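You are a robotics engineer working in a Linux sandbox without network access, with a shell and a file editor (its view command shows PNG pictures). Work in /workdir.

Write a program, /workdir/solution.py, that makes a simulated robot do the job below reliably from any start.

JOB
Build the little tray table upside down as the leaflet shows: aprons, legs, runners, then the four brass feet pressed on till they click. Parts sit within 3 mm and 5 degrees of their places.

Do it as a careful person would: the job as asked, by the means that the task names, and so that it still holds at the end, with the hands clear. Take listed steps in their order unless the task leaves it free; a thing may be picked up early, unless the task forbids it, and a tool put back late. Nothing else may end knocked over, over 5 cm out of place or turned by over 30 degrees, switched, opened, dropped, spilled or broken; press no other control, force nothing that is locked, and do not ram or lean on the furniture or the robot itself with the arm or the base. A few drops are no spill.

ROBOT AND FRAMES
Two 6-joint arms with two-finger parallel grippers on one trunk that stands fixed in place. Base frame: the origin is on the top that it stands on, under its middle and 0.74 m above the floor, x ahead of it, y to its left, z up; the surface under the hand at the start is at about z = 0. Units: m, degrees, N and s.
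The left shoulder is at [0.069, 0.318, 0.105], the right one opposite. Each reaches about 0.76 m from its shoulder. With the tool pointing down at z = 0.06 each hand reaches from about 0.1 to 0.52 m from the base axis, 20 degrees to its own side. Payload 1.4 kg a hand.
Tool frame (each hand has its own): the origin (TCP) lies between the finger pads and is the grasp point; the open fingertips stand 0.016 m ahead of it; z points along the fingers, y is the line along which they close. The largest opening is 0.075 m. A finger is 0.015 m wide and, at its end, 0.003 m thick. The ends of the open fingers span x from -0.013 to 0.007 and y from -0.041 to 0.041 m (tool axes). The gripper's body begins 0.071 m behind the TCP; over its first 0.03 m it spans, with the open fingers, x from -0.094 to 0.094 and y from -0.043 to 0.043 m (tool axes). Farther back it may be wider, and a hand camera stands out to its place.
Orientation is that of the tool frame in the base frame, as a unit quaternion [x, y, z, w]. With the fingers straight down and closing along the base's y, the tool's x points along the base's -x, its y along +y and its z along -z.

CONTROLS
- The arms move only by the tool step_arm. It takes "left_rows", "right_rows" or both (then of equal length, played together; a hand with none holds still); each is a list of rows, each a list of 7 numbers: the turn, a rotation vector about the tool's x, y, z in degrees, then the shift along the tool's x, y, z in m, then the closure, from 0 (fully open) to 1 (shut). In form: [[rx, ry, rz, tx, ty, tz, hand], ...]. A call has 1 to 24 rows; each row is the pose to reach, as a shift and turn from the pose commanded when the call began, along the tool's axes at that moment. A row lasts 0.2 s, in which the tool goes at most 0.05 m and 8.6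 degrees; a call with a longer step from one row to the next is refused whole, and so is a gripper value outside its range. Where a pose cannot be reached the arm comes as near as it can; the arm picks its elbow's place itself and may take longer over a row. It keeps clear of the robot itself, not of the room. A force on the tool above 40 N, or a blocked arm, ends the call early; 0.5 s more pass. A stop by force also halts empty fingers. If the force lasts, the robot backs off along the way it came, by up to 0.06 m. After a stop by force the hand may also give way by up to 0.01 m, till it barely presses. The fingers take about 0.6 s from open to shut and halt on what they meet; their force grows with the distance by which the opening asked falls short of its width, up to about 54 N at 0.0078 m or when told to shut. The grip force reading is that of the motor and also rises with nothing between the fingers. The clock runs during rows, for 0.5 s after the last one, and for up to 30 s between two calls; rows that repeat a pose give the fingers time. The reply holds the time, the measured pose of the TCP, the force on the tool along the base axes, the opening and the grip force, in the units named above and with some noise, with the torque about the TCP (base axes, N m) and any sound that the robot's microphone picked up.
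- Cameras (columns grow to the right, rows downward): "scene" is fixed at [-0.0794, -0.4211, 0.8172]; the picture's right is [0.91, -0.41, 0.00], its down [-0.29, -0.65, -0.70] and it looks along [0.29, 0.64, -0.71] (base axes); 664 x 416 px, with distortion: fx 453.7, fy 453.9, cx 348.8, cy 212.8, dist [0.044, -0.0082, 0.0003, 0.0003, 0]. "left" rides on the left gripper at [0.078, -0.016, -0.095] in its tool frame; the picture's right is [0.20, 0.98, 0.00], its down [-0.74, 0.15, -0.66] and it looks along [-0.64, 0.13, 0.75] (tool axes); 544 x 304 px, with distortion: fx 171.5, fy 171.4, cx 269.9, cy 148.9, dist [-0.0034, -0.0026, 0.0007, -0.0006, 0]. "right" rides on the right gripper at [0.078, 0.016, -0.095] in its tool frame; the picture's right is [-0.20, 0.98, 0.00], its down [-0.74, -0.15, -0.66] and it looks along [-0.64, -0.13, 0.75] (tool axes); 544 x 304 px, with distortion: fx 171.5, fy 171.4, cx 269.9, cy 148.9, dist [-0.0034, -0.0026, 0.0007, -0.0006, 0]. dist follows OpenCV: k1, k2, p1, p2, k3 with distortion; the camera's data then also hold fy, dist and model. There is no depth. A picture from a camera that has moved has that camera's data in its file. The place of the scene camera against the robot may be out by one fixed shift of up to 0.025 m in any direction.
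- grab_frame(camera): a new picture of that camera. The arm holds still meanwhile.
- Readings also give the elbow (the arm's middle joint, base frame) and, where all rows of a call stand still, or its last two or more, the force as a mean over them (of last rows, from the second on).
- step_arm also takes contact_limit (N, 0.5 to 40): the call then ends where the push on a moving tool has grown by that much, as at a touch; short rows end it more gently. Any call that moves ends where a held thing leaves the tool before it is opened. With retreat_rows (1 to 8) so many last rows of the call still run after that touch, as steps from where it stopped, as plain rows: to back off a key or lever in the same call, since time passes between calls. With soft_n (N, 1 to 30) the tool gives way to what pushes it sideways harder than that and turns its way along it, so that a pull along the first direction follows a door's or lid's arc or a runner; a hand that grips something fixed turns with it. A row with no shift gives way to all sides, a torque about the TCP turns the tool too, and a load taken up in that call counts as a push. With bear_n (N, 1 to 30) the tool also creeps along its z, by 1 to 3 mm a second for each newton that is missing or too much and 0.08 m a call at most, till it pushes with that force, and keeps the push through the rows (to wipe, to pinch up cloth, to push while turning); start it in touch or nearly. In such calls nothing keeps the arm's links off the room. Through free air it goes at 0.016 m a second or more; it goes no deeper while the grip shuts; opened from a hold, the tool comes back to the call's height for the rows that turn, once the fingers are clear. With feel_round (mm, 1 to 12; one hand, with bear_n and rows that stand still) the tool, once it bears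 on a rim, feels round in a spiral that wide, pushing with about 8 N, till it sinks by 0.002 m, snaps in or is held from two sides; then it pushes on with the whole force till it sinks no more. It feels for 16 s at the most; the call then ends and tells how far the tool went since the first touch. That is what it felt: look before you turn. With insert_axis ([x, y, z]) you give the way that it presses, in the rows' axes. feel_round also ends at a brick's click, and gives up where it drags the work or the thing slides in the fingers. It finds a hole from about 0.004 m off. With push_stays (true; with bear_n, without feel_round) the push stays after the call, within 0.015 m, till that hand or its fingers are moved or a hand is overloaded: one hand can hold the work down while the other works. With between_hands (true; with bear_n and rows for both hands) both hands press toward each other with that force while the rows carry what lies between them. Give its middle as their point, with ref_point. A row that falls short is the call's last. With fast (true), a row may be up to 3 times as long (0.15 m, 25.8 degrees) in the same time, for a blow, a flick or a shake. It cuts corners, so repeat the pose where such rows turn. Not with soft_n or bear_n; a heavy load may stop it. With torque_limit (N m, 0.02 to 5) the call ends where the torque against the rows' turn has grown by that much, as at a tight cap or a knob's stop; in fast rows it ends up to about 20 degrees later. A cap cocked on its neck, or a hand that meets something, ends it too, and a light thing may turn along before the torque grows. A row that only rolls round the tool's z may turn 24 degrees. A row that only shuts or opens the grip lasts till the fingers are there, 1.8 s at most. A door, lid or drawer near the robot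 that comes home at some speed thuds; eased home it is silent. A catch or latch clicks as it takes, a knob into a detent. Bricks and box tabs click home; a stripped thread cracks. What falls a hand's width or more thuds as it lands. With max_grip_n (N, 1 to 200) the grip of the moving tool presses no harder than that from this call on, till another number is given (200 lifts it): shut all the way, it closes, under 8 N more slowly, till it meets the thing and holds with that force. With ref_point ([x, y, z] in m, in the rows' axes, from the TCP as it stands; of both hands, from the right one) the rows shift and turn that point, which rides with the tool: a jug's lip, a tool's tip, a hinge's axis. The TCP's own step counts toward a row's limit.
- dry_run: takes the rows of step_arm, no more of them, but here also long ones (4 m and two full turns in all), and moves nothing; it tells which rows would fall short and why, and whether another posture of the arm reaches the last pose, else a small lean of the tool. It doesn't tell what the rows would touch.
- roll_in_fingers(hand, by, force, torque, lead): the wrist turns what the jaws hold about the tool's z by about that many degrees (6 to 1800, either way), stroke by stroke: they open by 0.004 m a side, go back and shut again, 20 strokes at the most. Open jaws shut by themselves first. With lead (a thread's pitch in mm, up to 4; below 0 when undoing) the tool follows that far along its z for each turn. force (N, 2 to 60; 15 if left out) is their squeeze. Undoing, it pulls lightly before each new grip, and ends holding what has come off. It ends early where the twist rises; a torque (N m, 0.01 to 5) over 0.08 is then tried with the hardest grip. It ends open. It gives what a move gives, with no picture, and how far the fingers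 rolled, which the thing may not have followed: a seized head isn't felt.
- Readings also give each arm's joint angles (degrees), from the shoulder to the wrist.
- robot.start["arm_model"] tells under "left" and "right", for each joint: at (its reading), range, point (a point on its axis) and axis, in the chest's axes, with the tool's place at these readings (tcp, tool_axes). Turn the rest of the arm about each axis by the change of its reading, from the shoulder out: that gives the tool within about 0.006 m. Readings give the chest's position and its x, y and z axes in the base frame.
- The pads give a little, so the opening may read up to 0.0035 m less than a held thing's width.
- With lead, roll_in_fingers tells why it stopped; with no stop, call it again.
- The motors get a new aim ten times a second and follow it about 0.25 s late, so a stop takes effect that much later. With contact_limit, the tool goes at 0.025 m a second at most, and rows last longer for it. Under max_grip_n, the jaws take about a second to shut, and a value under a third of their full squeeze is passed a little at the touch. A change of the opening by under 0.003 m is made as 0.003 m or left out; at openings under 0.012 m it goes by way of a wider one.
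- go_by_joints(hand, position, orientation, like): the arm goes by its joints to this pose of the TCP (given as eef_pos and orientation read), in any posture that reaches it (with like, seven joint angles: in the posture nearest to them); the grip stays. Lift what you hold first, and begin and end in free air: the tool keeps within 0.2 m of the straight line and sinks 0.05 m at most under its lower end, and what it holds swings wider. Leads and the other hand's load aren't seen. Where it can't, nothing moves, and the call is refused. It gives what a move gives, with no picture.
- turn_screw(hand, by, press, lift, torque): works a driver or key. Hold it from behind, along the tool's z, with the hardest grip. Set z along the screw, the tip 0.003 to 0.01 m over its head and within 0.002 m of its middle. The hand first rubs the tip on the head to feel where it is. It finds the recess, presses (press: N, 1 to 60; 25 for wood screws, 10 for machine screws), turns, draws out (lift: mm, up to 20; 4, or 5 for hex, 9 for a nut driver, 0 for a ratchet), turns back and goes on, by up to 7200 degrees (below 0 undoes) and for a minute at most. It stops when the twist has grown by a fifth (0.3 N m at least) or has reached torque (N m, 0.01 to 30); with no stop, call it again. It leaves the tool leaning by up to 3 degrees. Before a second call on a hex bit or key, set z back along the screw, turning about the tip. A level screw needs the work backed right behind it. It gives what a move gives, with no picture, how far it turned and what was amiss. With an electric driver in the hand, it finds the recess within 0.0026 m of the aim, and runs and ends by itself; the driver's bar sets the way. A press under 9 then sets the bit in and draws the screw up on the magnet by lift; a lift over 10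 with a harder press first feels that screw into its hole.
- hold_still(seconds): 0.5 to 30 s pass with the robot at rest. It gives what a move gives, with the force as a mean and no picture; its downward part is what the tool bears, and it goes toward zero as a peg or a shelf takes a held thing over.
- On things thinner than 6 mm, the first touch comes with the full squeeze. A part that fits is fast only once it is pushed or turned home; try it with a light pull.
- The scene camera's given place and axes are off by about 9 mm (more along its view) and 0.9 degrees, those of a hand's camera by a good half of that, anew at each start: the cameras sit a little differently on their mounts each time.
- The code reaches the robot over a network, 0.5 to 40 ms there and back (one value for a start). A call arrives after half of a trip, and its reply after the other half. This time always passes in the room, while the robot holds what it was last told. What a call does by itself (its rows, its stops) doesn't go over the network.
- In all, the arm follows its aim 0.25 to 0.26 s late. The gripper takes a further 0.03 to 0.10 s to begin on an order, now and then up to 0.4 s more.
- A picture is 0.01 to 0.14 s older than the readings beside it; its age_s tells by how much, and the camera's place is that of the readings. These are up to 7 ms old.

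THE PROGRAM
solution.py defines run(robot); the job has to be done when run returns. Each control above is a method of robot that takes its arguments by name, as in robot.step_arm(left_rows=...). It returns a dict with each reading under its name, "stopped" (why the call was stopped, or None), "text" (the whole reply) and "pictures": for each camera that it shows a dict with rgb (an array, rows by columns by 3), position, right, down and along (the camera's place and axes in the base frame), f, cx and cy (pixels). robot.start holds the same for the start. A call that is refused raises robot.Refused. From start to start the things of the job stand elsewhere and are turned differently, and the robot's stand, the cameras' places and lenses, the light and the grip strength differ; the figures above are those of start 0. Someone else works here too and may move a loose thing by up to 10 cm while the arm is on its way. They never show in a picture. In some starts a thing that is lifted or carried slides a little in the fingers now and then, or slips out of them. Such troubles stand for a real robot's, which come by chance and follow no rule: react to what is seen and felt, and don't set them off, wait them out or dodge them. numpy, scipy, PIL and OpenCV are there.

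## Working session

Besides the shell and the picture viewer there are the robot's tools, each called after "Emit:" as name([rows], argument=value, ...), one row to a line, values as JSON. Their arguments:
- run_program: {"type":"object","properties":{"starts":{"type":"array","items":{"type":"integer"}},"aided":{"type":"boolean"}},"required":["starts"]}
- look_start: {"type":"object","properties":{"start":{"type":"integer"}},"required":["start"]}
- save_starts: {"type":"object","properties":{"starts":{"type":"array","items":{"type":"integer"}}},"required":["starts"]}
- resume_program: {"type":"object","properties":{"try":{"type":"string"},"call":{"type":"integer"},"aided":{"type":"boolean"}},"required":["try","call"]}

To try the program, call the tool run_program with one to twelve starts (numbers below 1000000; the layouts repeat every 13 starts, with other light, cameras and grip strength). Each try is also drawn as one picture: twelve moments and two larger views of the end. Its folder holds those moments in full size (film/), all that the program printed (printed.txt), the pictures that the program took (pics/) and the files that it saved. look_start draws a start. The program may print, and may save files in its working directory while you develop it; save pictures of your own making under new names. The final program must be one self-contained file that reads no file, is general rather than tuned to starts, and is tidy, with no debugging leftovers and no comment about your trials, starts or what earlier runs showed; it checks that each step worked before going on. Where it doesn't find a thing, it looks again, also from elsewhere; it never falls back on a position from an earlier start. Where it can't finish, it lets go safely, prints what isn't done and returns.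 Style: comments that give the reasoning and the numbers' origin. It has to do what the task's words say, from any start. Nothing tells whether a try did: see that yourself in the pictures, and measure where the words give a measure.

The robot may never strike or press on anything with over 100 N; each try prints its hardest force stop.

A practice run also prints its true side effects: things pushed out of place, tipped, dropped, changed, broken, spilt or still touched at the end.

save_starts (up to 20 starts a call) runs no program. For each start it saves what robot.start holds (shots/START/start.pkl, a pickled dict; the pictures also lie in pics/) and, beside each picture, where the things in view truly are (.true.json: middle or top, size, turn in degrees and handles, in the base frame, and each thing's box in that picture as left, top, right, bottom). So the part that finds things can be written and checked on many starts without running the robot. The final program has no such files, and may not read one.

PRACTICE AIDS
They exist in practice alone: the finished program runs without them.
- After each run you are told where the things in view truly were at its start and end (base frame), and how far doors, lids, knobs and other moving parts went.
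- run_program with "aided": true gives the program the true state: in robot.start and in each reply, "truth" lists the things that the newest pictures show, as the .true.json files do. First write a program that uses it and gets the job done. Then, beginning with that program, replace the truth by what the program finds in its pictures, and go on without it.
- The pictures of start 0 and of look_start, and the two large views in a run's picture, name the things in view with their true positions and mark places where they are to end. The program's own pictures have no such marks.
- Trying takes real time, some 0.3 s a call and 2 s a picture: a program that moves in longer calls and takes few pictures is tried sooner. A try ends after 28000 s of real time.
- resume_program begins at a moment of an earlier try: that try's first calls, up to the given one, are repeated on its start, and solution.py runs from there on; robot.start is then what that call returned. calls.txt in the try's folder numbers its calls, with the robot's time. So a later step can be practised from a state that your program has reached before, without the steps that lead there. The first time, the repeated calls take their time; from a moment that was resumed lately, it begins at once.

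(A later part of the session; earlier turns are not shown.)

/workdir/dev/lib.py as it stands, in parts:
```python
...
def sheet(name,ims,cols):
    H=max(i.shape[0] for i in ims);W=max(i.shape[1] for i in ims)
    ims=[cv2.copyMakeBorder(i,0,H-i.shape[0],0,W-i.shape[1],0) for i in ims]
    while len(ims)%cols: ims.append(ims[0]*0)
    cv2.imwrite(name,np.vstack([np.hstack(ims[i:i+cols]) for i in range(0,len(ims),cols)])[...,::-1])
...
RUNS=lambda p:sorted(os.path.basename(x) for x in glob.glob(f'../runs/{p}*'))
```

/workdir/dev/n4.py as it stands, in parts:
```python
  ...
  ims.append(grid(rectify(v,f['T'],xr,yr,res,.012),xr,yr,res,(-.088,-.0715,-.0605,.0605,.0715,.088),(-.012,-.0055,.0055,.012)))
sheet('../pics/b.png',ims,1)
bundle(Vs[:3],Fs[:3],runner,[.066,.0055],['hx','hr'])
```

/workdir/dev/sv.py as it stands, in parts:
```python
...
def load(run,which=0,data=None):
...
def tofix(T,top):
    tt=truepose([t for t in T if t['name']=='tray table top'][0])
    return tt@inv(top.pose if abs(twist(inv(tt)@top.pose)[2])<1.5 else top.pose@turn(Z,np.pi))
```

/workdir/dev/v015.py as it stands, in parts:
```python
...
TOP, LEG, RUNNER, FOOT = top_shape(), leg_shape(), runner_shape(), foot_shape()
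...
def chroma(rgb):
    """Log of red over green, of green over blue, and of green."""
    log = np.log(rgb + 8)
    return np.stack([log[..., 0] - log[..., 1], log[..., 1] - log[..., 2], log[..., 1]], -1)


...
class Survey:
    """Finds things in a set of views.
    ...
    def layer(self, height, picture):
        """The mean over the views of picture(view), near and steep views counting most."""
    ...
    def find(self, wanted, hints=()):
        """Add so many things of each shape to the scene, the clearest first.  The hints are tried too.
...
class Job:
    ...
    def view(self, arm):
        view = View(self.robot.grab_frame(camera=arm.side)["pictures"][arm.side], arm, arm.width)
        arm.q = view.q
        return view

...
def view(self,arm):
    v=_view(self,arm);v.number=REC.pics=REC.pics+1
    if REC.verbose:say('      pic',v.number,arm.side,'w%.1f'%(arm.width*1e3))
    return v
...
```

```bash
cd /workdir && cat dev/build.sh dev/rec.py dev/x4.py dev/lib.py dev/sv.py dev/u6.py dev/fake.py dev/ed.py dev/show.py dev/multi.py dev/L dev/LL
```

```text
#!/bin/bash
cd /workdir; (echo "import os; os.environ['OMP_NUM_THREADS']=os.environ['OPENBLAS_NUM_THREADS']='1'"; cat src/*.py dev/rec.py "$@") > solution.py
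# ---- development harness
import pickle, time, os, traceback
np.set_printoptions(precision=4,suppress=True,linewidth=200)
SC=np.r_[[1/DEG]*3,[1e3]*3]
class Recorder:
    def __init__(s,robot):
        s.r=robot;s.start=robot.start;s.Refused=robot.Refused;s.f=open('log.pkl','wb');s.n=0;s.truth={};s.clock=0;s.put('start',{},robot.start)
    def put(s,name,k,r):
        r=dict(r);r['pictures']={c:{a:b for a,b in p.items() if a!='rgb'} for c,p in (r.get('pictures') or {}).items()}
        pickle.dump((name,k,r),s.f);s.f.flush();s.clock=r.get('clock',s.clock)
        if r.get('truth'): s.truth=r['truth']
        if r.get('heard') or r.get('stopped'):say('%4d %6.1f  !!'%(s.n,s.clock),name,r.get('heard'),r.get('stopped'))
    def __getattr__(s,name):
        def call(**k):
            r=getattr(s.r,name)(**k);s.n+=1;s.put(name,k,r);return r
        return call
REC=None
LOG=open('log.txt','w') if __name__!='lib' else None
def say(*a,**k):print(*a,file=LOG,flush=True)
def note(*a):
    a=[round(float(x),2) if isinstance(x,(float,np.floating)) else x for x in a]
    say('%4d %6.1f'%(REC.n,REC.clock) if REC else '',*[np.round(x,2) if isinstance(x,(np.ndarray,float)) and np.abs(x).max()>.7 else x for x in a],flush=True)
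_observe=Scene.observe
def observe(self,view,thing,*m,**k):
    f=_observe(self,view,thing,*m,**k)
    if REC and REC.verbose and f.points:
        say('        fit',thing.shape.name,'held' if isinstance(thing.parent,Arm) else '',f.points,'q%.2f s%.1f'%(f.quality,f.surprise),'MOVED' if np.any(f.extra) else '','' if f.good else 'BAD',(f.change*SC).round(1))
    if REC and REC.verbose and f.points: pickle.dump((view.number,thing.shape.name,f.outline.pixel.astype('f4'),f.support.astype('f2'),f.pose,f.good),REC.fits);REC.fits.flush()
    return f
Scene.observe=observe
_fit=Scene.fit
def fit(self,view,thing,extra=0.0):
    f=_fit(self,view,thing,extra)
    if REC and REC.verbose:pickle.dump(dict(view=view.number,name=thing.shape.name,parent=type(thing.parent).__name__,expected=self.expect(view,thing)[0],cov=f.cov,loose=bool(np.any(extra)),hiders=[(np.float32(a),b) for a,b in self.hiders(view,thing).boxes],mount=view.arm.mount(),width=view.width,quality=f.quality,pose=f.pose,camera=view.arm.camera(view.q)[0]),REC.inputs);REC.inputs.flush()
    return f
Scene.fit=fit
_view=Job.view
def view(self,arm):
    v=_view(self,arm);v.number=REC.pics=REC.pics+1
    if REC.verbose:say('      pic',v.number,arm.side,'w%.1f'%(arm.width*1e3))
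    return v
Job.view=view
def record(robot):
    global REC
    REC=Recorder(robot);REC.verbose=False;REC.pics=0;REC.inputs=open('inputs.pkl','wb');REC.fits=open('fits.pkl','wb');return REC
_take=Job.take_stock
def take_stock(self):
    REC.verbose=False;t=time.process_time()
    try:_take(self)
    finally:
        REC.verbose=True;note('stock cpu %.0f'%(time.process_time()-t),[(t.shape.name[:2],type(t.parent).__name__[0]) for t in self.scene.things])
Job.take_stock=take_stock
_run=run
def run(robot):
    robot=record(robot);t=time.process_time()
    try:_run(robot)
    except Exception:
        traceback.print_exc(file=LOG);traceback.print_exc()
    robot.grab_frame(camera='scene');print('clock',robot.clock,'cpu %.0f'%(time.process_time()-t))
import os
os.environ['OMP_NUM_THREADS']=os.environ['OPENBLAS_NUM_THREADS']='1'
import glob,pickle,time,sys
for _f in sorted(glob.glob('/workdir/src/*.py')): exec(compile(open(_f).read(),_f,'exec'))
np.set_printoptions(precision=4,suppress=True,linewidth=170)
SC=np.r_[[1/DEG]*3,[1e3]*3]
def read(r,side):
    T=shift(*r[side+'_eef_pos']);T[:3,:3]=Rotation.from_quat(r[side+'_orientation']).as_matrix();return T
def sheet(name,ims,cols):
    H=max(i.shape[0] for i in ims);W=max(i.shape[1] for i in ims)
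    ims=[cv2.copyMakeBorder(i,0,H-i.shape[0],0,W-i.shape[1],0) for i in ims]
    while len(ims)%cols: ims.append(ims[0]*0)
    cv2.imwrite(name,np.vstack([np.hstack(ims[i:i+cols]) for i in range(0,len(ims),cols)])[...,::-1])
def draw(v,fits,sc=2,text='',mask=True):
    im=cv2.resize(np.clip(v.rgb,0,255).astype(np.uint8),None,fx=sc,fy=sc,interpolation=cv2.INTER_CUBIC)
    if mask: cv2.drawContours(im,cv2.findContours(cv2.resize(v.open,None,fx=sc,fy=sc,interpolation=cv2.INTER_NEAREST),cv2.RETR_LIST,cv2.CHAIN_APPROX_NONE)[0],-1,(0,160,255),1)
    for f in fits:
        if f.points:
            for u,w in zip(f.outline.pixel,f.support): cv2.circle(im,tuple(((u+.5)*sc*16-8).astype(int)),12,(0,255,0) if w>0.3 else (255,0,255),-1,cv2.LINE_AA,4)
    cv2.putText(im,text,(3,16),0,.55,(0,0,0),3);cv2.putText(im,text,(3,16),0,.55,(255,255,0),1)
    return im
def loadlog(run):
    d=f'/workdir/runs/{run}';f=open(d+'/log.pkl','rb');log=[]
    while True:
        try:log.append(pickle.load(f))
        except EOFError:break
    files=sorted(glob.glob(d+'/pics/*.png'),key=lambda p:int(os.path.basename(p).split('_')[0]));by={}
    for p in files:by.setdefault(os.path.basename(p)[:-4].split('_')[1],[]).append(p)
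    for n,k,r in log:
        for c,p in r['pictures'].items():
            if by.get(c):p['file']=by[c].pop(0)
    return log
def withrgb(p): return dict(p,rgb=cv2.imread(p['file'])[...,::-1])
KIND={'tray table top':TOP,'long apron':LONG_APRON,'short apron':SHORT_APRON,'foot runner':RUNNER,'forked leg':LEG,'brass foot':FOOT}
def alltruth(log):
    out=[]
    for n,k,r in log:
        for t in r.get('truth') or []:
            if not any(o['name']==t['name'] and norm(np.subtract(o['centre'],t['centre']))<.004 for o in out):out.append(t)
    return out
def truepose(t,sign=1):
    return shift(*t['centre'])@turn(Z,t['yaw']*DEG)@turn(Y,sign*t.get('tilt',0)*DEG)@shift(z=-t['size'][2]/2)
def survey(run):
    log=loadlog(run);st=log[0][2];arms={s:ArmModel(s,inv(read(st,s))@camera_pose(st['pictures'][s])) for s in SIDES};views=[]
    for n,k,r in log:
        if 'left_eef_pos' in r:last=r
        for s,p in r['pictures'].items():
            if s!='scene':v=View(withrgb(p),arms[s],last[s+'_width']);v.file=p['file'];views.append(v)
    return log,arms,views
def scatter(x,y,c,title=''):
    im=np.full((520,620,3),255,np.uint8);lo=np.array([min(x),min(y)]);hi=np.array([max(x),max(y)])
    f=lambda a,b:(int(60+(a-lo[0])/(hi[0]-lo[0])*540),int(480-(b-lo[1])/(hi[1]-lo[1])*450))
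    for k,(l,h) in enumerate(zip(lo,hi)):
        st=10**np.floor(np.log10((h-l)/4));st*=1 if (h-l)/st<10 else 2 if (h-l)/st<20 else 5
        for t in np.arange(np.ceil(l/st),h/st)*st:
            a,b=(f(t,lo[1]),f(t,hi[1])) if k==0 else (f(lo[0],t),f(hi[0],t))
            cv2.line(im,a,b,(220,220,220));cv2.putText(im,'%g'%round(t,4),(a[0]-10,500) if k==0 else (5,a[1]+4),0,.4,(0,0,0))
    for a,b,k in zip(x,y,c):cv2.circle(im,f(a,b),2,[(0,160,0),(255,0,0),(0,0,255),(200,150,0),(200,0,200),(0,180,180),(0,0,0)][int(k)],-1)
    cv2.putText(im,title,(60,18),0,.55,(0,0,0));return im
SHAPES={s.name:s for s in (TOP,LEG,RUNNER,FOOT,LONG_APRON,SHORT_APRON)}
def stream(path):
    f=open(path,'rb')
    while True:
        try:yield pickle.load(f)
        except EOFError:return
class FixedArm:
    def __init__(s,mount):s.side='left';s.nominal_mount=s.m=mount
    def mount(s):return s.m
def inputs(run,want=lambda d:True):
    log=loadlog(run);P=[p for n,k,r in log if n=='grab_frame' for c,p in r['pictures'].items() if c!='scene'];last=None
    for d in stream(f'../runs/{run}/inputs.pkl'):
        if not want(d):continue
        if last!=d['view']:
            v=View(withrgb(P[d['view']-1]),FixedArm(d['mount']),d['width']);v.mask_gripper();last=d['view'];v.number=last
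        d['shape']=SHAPES[d['name']];d['hiders']=Boxes([(np.float64(a),b) for a,b in d['hiders']]);yield v,d
RUNS=lambda p:sorted(os.path.basename(x) for x in glob.glob(f'../runs/{p}*'))
# the surveys of a recorded run, as views on a fresh scene
from lib import *
import lib
lib.note=lambda *a:None
def surveys(run):
    log=loadlog(run);P=[]
    for i,(n,k,r) in enumerate(log):
        if 'left_width' in r:last=r
        if n=='grab_frame' and k['camera']!='scene':P.append((i,k['camera'],r['pictures'][k['camera']],last[k['camera']+'_width'],r.get('truth') or []))
    used={d['view'] for d in stream(f'../runs/{run}/inputs.pkl')}
    groups=[[]]
    for n,p in enumerate(P[2:],3):
        if n in used:
            if groups[-1]:groups.append([])
        else:groups[-1].append(p)
    out=[]
    for g in groups:
        cuts=[0]+[i for i in range(1,len(g)) if g[i][1]=='left' and g[i-1][1]=='right'][1::2]+[len(g)]
        out+=[g[a:b] for a,b in zip(cuts,cuts[1:]) if b-a>12]
    return log,P[:2],out
def load(run,which=0,data=None):
    log,wake,out=data or surveys(run);st=log[0][2]
    arms={s:ArmModel(s,inv(read(st,s))@camera_pose(st['pictures'][s])) for s in SIDES};S=Scene(list(arms.values()))
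    for i,s,p,w,t in wake:S.observe(View(withrgb(p),arms[s],w),Thing(fingers_shape(FULL_WIDTH),np.eye(4),arms[s]))
    V=[];T=[]
    for i,s,p,w,tr in out[which]:
        v=View(withrgb(p),arms[s],w);v.mask_gripper();v.call=i;V.append(v)
        T+=[t for t in tr if not any(o['name']==t['name'] and norm(np.subtract(o['centre'],t['centre']))<.004 for o in T)]
    for s,a in arms.items():a.bench_colour=bench_colour([v for v in V if v.arm is a][:9])
    return S,V,T
def tofix(T,top):
    tt=truepose([t for t in T if t['name']=='tray table top'][0])
    return tt@inv(top.pose if abs(twist(inv(tt)@top.pose)[2])<1.5 else top.pose@turn(Z,np.pi))
from sv import *
run=sys.argv[1];S,V,T=load(run,int(sys.argv[2]));O=Survey(S,V);top,=O.find({TOP:1});fix=tofix(T,top);ims=[]
for name in('leg tray','apron tray'):
    t=[t for t in T if t['name']==name][0];P=inv(fix)@truepose(t);print(t)
    for h in (.015,):
        G=grid(np.arange(-.16,.16,.0004),np.arange(-.17,.17,.0004),(h,))[:,[1,0,2]].reshape(800,-1,3)[::-1]
        best=sorted(V,key=lambda v:-(v.shows(v.project(carry(inv(v.arm.camera(v.q)[0])@P,G[::20,::20]))).mean()/norm(v.arm.camera(v.q)[0][:3,3]-P[:3,3])**2))[:2]
        for v in best:
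            px=v.project(carry(inv(v.arm.camera(v.q)[0])@P,G));im=cv2.remap(v.rgb,px.astype('f4'),None,cv2.INTER_CUBIC);im=np.clip((im-im.mean((0,1)))*1.6+150,0,255).astype('u1')
            for k in range(-15,16,5):
                cv2.line(im,(425+k*25,0),(425+k*25,12),(255,0,0));cv2.line(im,(0,400+k*25),(12,400+k*25),(255,0,0))
            ims.append(im);print((inv(P)@v.arm.camera(v.q)[0])[:3,3])
sheet('../pics/a.png',ims,2)
# kinematic stand-in, to catch programming errors before a run
from lib import *
class Fake:
    class Refused(Exception):pass
    def __init__(s,n):
        s.start=pickle.load(open(f'/workdir/shots/{n}/start.pkl','rb'));s.T={h:read(s.start,h) for h in SIDES};s.w={h:.075 for h in SIDES};s.t=0;s.rows=0
    def reply(s):
        r=dict(s.start);r['stopped']=None;r['clock']=s.t
        for h in SIDES:r[h+'_eef_pos']=s.T[h][:3,3].tolist();r[h+'_orientation']=Rotation.from_matrix(s.T[h][:3,:3]).as_quat().tolist();r[h+'_width']=s.w[h]
        return r
    def step_arm(s,**k):
        for h in SIDES:
            if h+'_rows' in k:
                R=k[h+'_rows'];assert len(R)<=24;P=s.T[h]
                for r in R:
                    T=s.T[h]@delta(np.array(r[:6])*np.repeat([DEG,1],3));d=twist(inv(P)@T);assert norm(d[:3])<8.6*DEG and norm(d[3:])<.05,d;P=T
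                s.T[h]=P;s.w[h]=.075*(1-R[-1][6]);s.t+=.2*len(R)+.5
        return s.reply()
    def dry_run(s,**k):print('dry');return dict(text='ok')
    def go_by_joints(s,**k):return s.reply()
    def grab_frame(s,camera):
        if camera!='scene':print(camera,s.T[camera][:3,3],solve(arm_base(camera),s.T[camera]).__truediv__(DEG).round())
        return dict(pictures=s.start['pictures'])
if __name__=='__main__':
    os.chdir('/tmp');exec(open('/workdir/dev/rec.py').read());exec(open('/workdir/dev/'+sys.argv[1]).read());t=time.time();run(Fake(int(sys.argv[2])));print(time.time()-t)
import os;os.chdir('/workdir/src')
def sub(f,a,b):
    f=[x for x in sorted(os.listdir('.')) if x.startswith(f)][0] if '/' not in f else f
    s=open(f).read();assert s.count(a)==1,(f,a,s.count(a));open(f,'w').write(s.replace(a,b))
def between(f,a,b,new):
    f=[x for x in sorted(os.listdir('.')) if x.startswith(f)][0] if '/' not in f else f
    s=open(f).read();assert s.count(a)==1,(f,a,s.count(a));i=s.index(a);j=s.index(b,i) if b else len(s);open(f,'w').write(s[:i]+new+s[j:])
# show.py run pic pic ... [-s scale] [-c crop] : pictures with their fitted points
from lib import *
a=sys.argv[1:];run=a.pop(0);sc=2;crop=None;raw=False;cols=None
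if '-s' in a:i=a.index('-s');sc=float(a[i+1]);del a[i:i+2]
if '-n' in a:i=a.index('-n');cols=int(a[i+1]);del a[i:i+2]
if '-c' in a:i=a.index('-c');crop=list(map(int,a[i+1].split(',')));del a[i:i+2]
if '-r' in a:a.remove('-r');raw=True
log=loadlog(run);P=[p for n,k,r in log if n=='grab_frame' for c,p in r['pictures'].items() if c!='scene']
F=[];f=open(f'../runs/{run}/fits.pkl','rb')
while True:
    try:F.append(pickle.load(f))
    except EOFError:break
ims=[]
for n in map(int,a):
    im=cv2.resize(withrgb(P[n-1])['rgb'],None,fx=sc,fy=sc,interpolation=cv2.INTER_CUBIC)
    for m,name,px,sup,pose,good in F:
        if m==n and not raw:
            for u,w in zip(px,sup):cv2.circle(im,tuple(((u+.5)*sc*16-8).astype(int)),14,((0,255,0) if good else (0,255,255)) if w>0.3 else (255,0,255),-1,cv2.LINE_AA,4)
    if crop:im=im[int(crop[1]*sc):int(crop[3]*sc),int(crop[0]*sc):int(crop[2]*sc)].copy()
    cv2.putText(im,str(n),(3,18),0,.7,(255,255,0),2);ims.append(im)
sheet('../pics/a.png',ims,cols or max(1,int(1900//ims[0].shape[1])))
# multi.py scale cols crop run:pic,pic ... : raw pictures of several runs
from lib import *
sc=float(sys.argv[1]);cols=int(sys.argv[2]);crop=list(map(int,sys.argv[3].split(',')));ims=[]
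for a in sys.argv[4:]:
    run,pics=a.split(':');log=loadlog(run);P=[p for n,k,r in log if n=='grab_frame' for c,p in r['pictures'].items() if c!='scene']
    for n in map(int,pics.split(',')):
        im=withrgb(P[n-1])['rgb'][crop[1]:crop[3],crop[0]:crop[2]]
        im=cv2.resize(im,None,fx=sc,fy=sc,interpolation=cv2.INTER_CUBIC);cv2.putText(im,run[-2:]+':'+str(n),(3,18),0,.7,(255,255,0),2);ims.append(im)
sheet('../pics/a.png',ims,cols)
#!/bin/bash
# L run [from to] : the log without fits
grep -v "^        fit\|^      pic\| slide " /workdir/runs/$1/log.txt | awk -v a=${2:-0} -v b=${3:-99999} '$1>=a && $1<=b' | cut -c1-${W:-150}
#!/bin/bash
awk -v a=${2:-0} -v b=${3:-99999} '/^ *[0-9]+ +[0-9]/{n=$1} n>=a && n<=b' /workdir/runs/$1/log.txt | cut -c1-${W:-150}
```

```bash
cd /workdir && ls start0/pics shots | head -50; ls runs/015_start26; ls runs/015_start26/film | head -20; free -m; nproc
```

```text
shots:
0
1
10
11
12
2
3
4
5
6
7
8
9

start0/pics:
000_left.json
000_left.png
000_right.json
000_right.png
000_scene.json
000_scene.png
calls.txt
film
film.png
fits.pkl
inputs.pkl
log.pkl
log.txt
pics
printed.txt
solution.py
00_0s.png
01_36s.png
02_63s.png
03_111s.png
04_197s.png
05_280s.png
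06_351s.png
07_501s.png
08_690s.png
09_901s.png
10_1002s.png
11_1077s.png
               total        used        free      shared  buff/cache   available
Mem:            3984         331        3426          13         455        3653
Swap:              0           0           0
2
```

View /workdir/runs/015_start26/film.png

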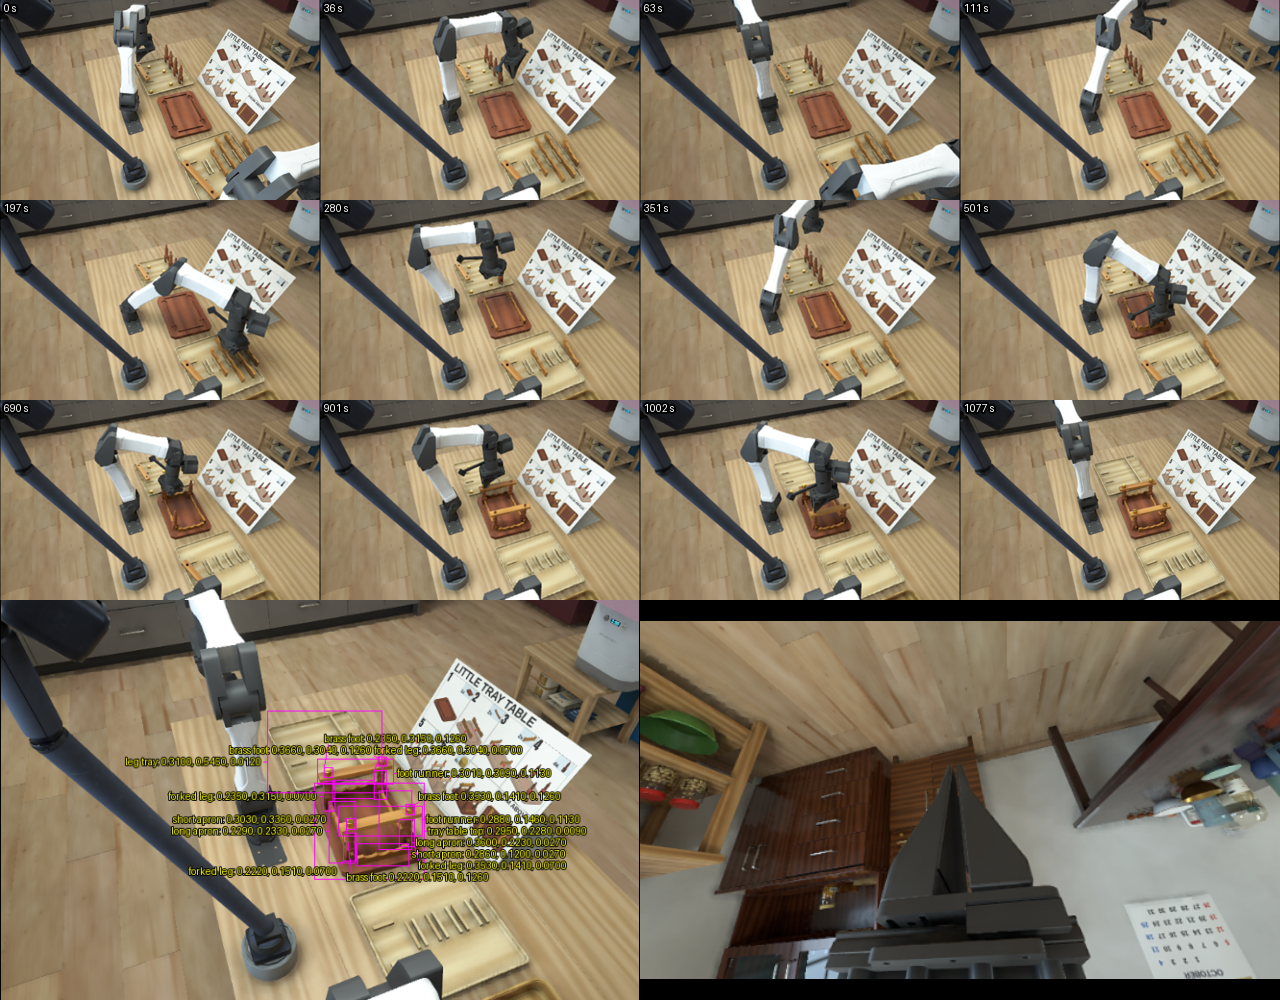

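```bash
cd /workdir/dev && python3 u6.py 015_start26 0
```

```text
{'name': 'leg tray', 'centre': [0.31, 0.545, 0.012], 'size': [0.29, 0.26, 0.023], 'yaw': -90.0, 'tilt': 0, 'foot_top_z': [0.0, 0.023]}
[ 0.0762 -0.1213  0.2612]
[0.0658 0.1834 0.2965]
{'name': 'apron tray', 'centre': [0.31, -0.065, 0.008], 'size': [0.25, 0.26, 0.015], 'yaw': -90.0, 'tilt': 0, 'foot_top_z': [0.0, 0.015]}
[ 0.1828 -0.0559  0.2533]
[-0.1129  0.0772  0.295 ]
```

View /workdir/pics/a.png

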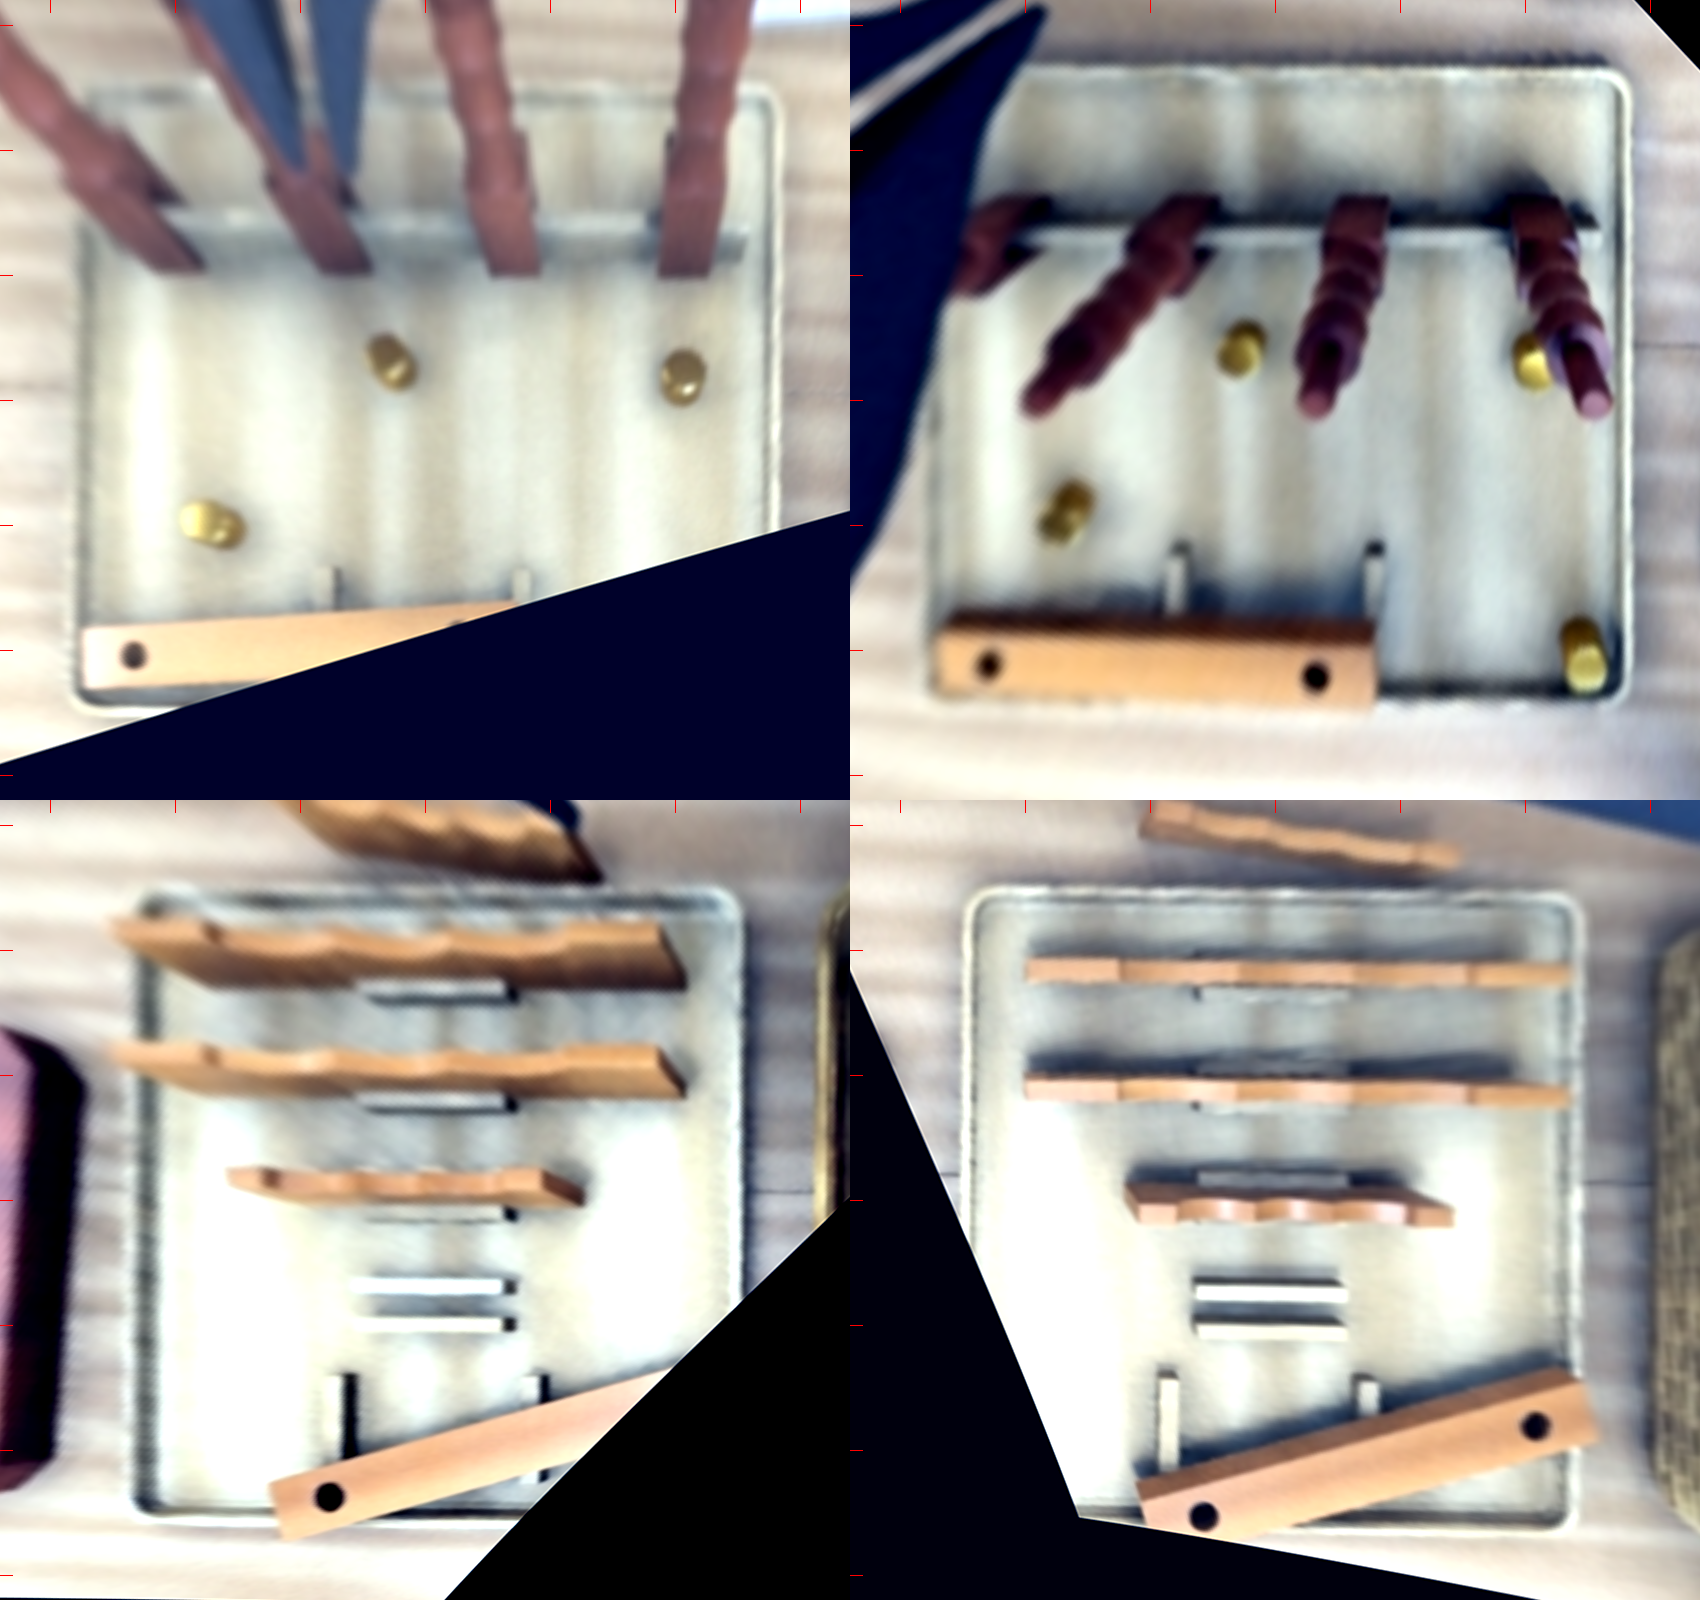

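```bash
cd /workdir/dev && cat > u7.py <<'E'
from sv import *
ims=[];D={}
for run in RUNS('015')+['014_start22']:
    S,V,T=load(run,0);O=Survey(S,V);top,=O.find({TOP:1})
    col=np.stack([O.layer(.012,lambda v:np.ascontiguousarray((chroma(v.rgb)-v.arm.bench_colour)[...,k]).astype('f4')) for k in range(3)],-1)
    def detail(view):
        light = chroma(view.rgb)[..., 2]
        return np.clip(light - cv2.GaussianBlur(light, (0, 0), 3), -0.3, 0.3)
    d=O.layer(.012,detail);D[run]=(col,d,T,tofix(T,top))
    a=np.clip(128+col*(900,600,250),0,255).astype('u1')[::-1,::-1];b=np.repeat(np.clip(128+d*700,0,255).astype('u1')[::-1,::-1,None],3,2)
    ims.append(np.hstack([a,b])[50:300])
    print(run,[(t['name'],t['centre'],t['yaw']) for t in T if 'tray' in t['name']])
pickle.dump(D,open('/tmp/trays.pkl','wb'))
sheet('../pics/a.png',ims[:7],1);sheet('../pics/b.png',ims[7:],1)
E
time python3 u7.py
```

```text
015_start26 [('tray table top', [0.295, 0.228, 0.009], -95.0), ('leg tray', [0.31, 0.545, 0.012], -90.0), ('apron tray', [0.31, -0.065, 0.008], -90.0), ('tray table leaflet', [0.584, 0.231, 0.133], -86.0)]
015_start27 [('tray table top', [0.297, 0.127, 0.009], -95.0), ('leg tray', [0.31, 0.445, 0.012], -90.0), ('apron tray', [0.317, -0.168, 0.008], -93.0), ('tray table leaflet', [0.579, 0.131, 0.133], -90.0)]
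015_start28 [('tray table top', [0.315, -0.204, 0.009], -12.0), ('apron tray', [0.31, -0.465, 0.008], -90.0), ('leg tray', [0.302, 0.145, 0.012], -90.0), ('tray table leaflet', [0.592, -0.102, 0.133], -88.0)]
015_start29 [('tray table top', [0.289, 0.239, 0.009], -88.0), ('leg tray', [0.31, 0.545, 0.012], -90.0), ('apron tray', [0.31, -0.065, 0.008], -90.0), ('tray table leaflet', [0.587, 0.247, 0.133], -94.0)]
015_start30 [('tray table top', [0.276, -0.179, 0.009], -157.0), ('apron tray', [0.31, -0.465, 0.008], -90.0), ('leg tray', [0.316, 0.147, 0.012], -91.0), ('tray table leaflet', [0.59, -0.122, 0.133], -88.0)]
015_start31 [('tray table top', [0.295, 0.13, 0.009], -90.0), ('leg tray', [0.31, 0.445, 0.012], -90.0), ('apron tray', [0.31, -0.165, 0.008], -90.0), ('tray table leaflet', [0.577, 0.089, 0.133], -93.0)]
015_start32 [('tray table top', [0.26, -0.239, 0.009], -179.0), ('apron tray', [0.263, -0.528, 0.008], -88.0), ('leg tray', [0.26, 0.095, 0.012], -90.0), ('tray table leaflet', [0.554, -0.196, 0.133], -91.0)]
015_start33 [('tray table top', [0.294, 0.121, 0.009], -88.0), ('leg tray', [0.304, 0.452, 0.012], -88.0), ('apron tray', [0.31, -0.165, 0.008], -90.0), ('tray table leaflet', [0.6, 0.101, 0.133], -90.0)]
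015_start34 [('tray table top', [0.296, 0.25, 0.009], -88.0), ('leg tray', [0.307, 0.552, 0.012], -92.0), ('apron tray', [0.31, -0.065, 0.008], -90.0), ('tray table leaflet', [0.567, 0.205, 0.133], -93.0)]
015_start36 [('tray table top', [0.294, 0.119, 0.009], -89.0), ('leg tray', [0.31, 0.445, 0.012], -90.0), ('apron tray', [0.317, -0.162, 0.008], -90.0), ('tray table leaflet', [0.588, 0.099, 0.133], -88.0)]
015_start37 [('tray table top', [0.295, 0.23, 0.009], -90.0), ('leg tray', [0.31, 0.545, 0.012], -90.0), ('apron tray', [0.316, -0.052, 0.008], -86.0), ('tray table leaflet', [0.58, 0.303, 0.133], -94.0)]
015_start38 [('tray table top', [0.295, 0.23, 0.009], -90.0), ('leg tray', [0.31, 0.545, 0.012], -90.0), ('apron tray', [0.311, -0.077, 0.008], -87.0), ('tray table leaflet', [0.58, 0.291, 0.133], -88.0)]
014_start22 [('tray table top', [0.245, 0.28, 0.009], -90.0), ('leg tray', [0.25, 0.579, 0.012], -88.0), ('apron tray', [0.267, -0.023, 0.008], -92.0), ('tray table leaflet', [0.533, 0.223, 0.133], -92.0)]
real	2m3.921s
user	2m3.987s
sys	0m2.252s
```

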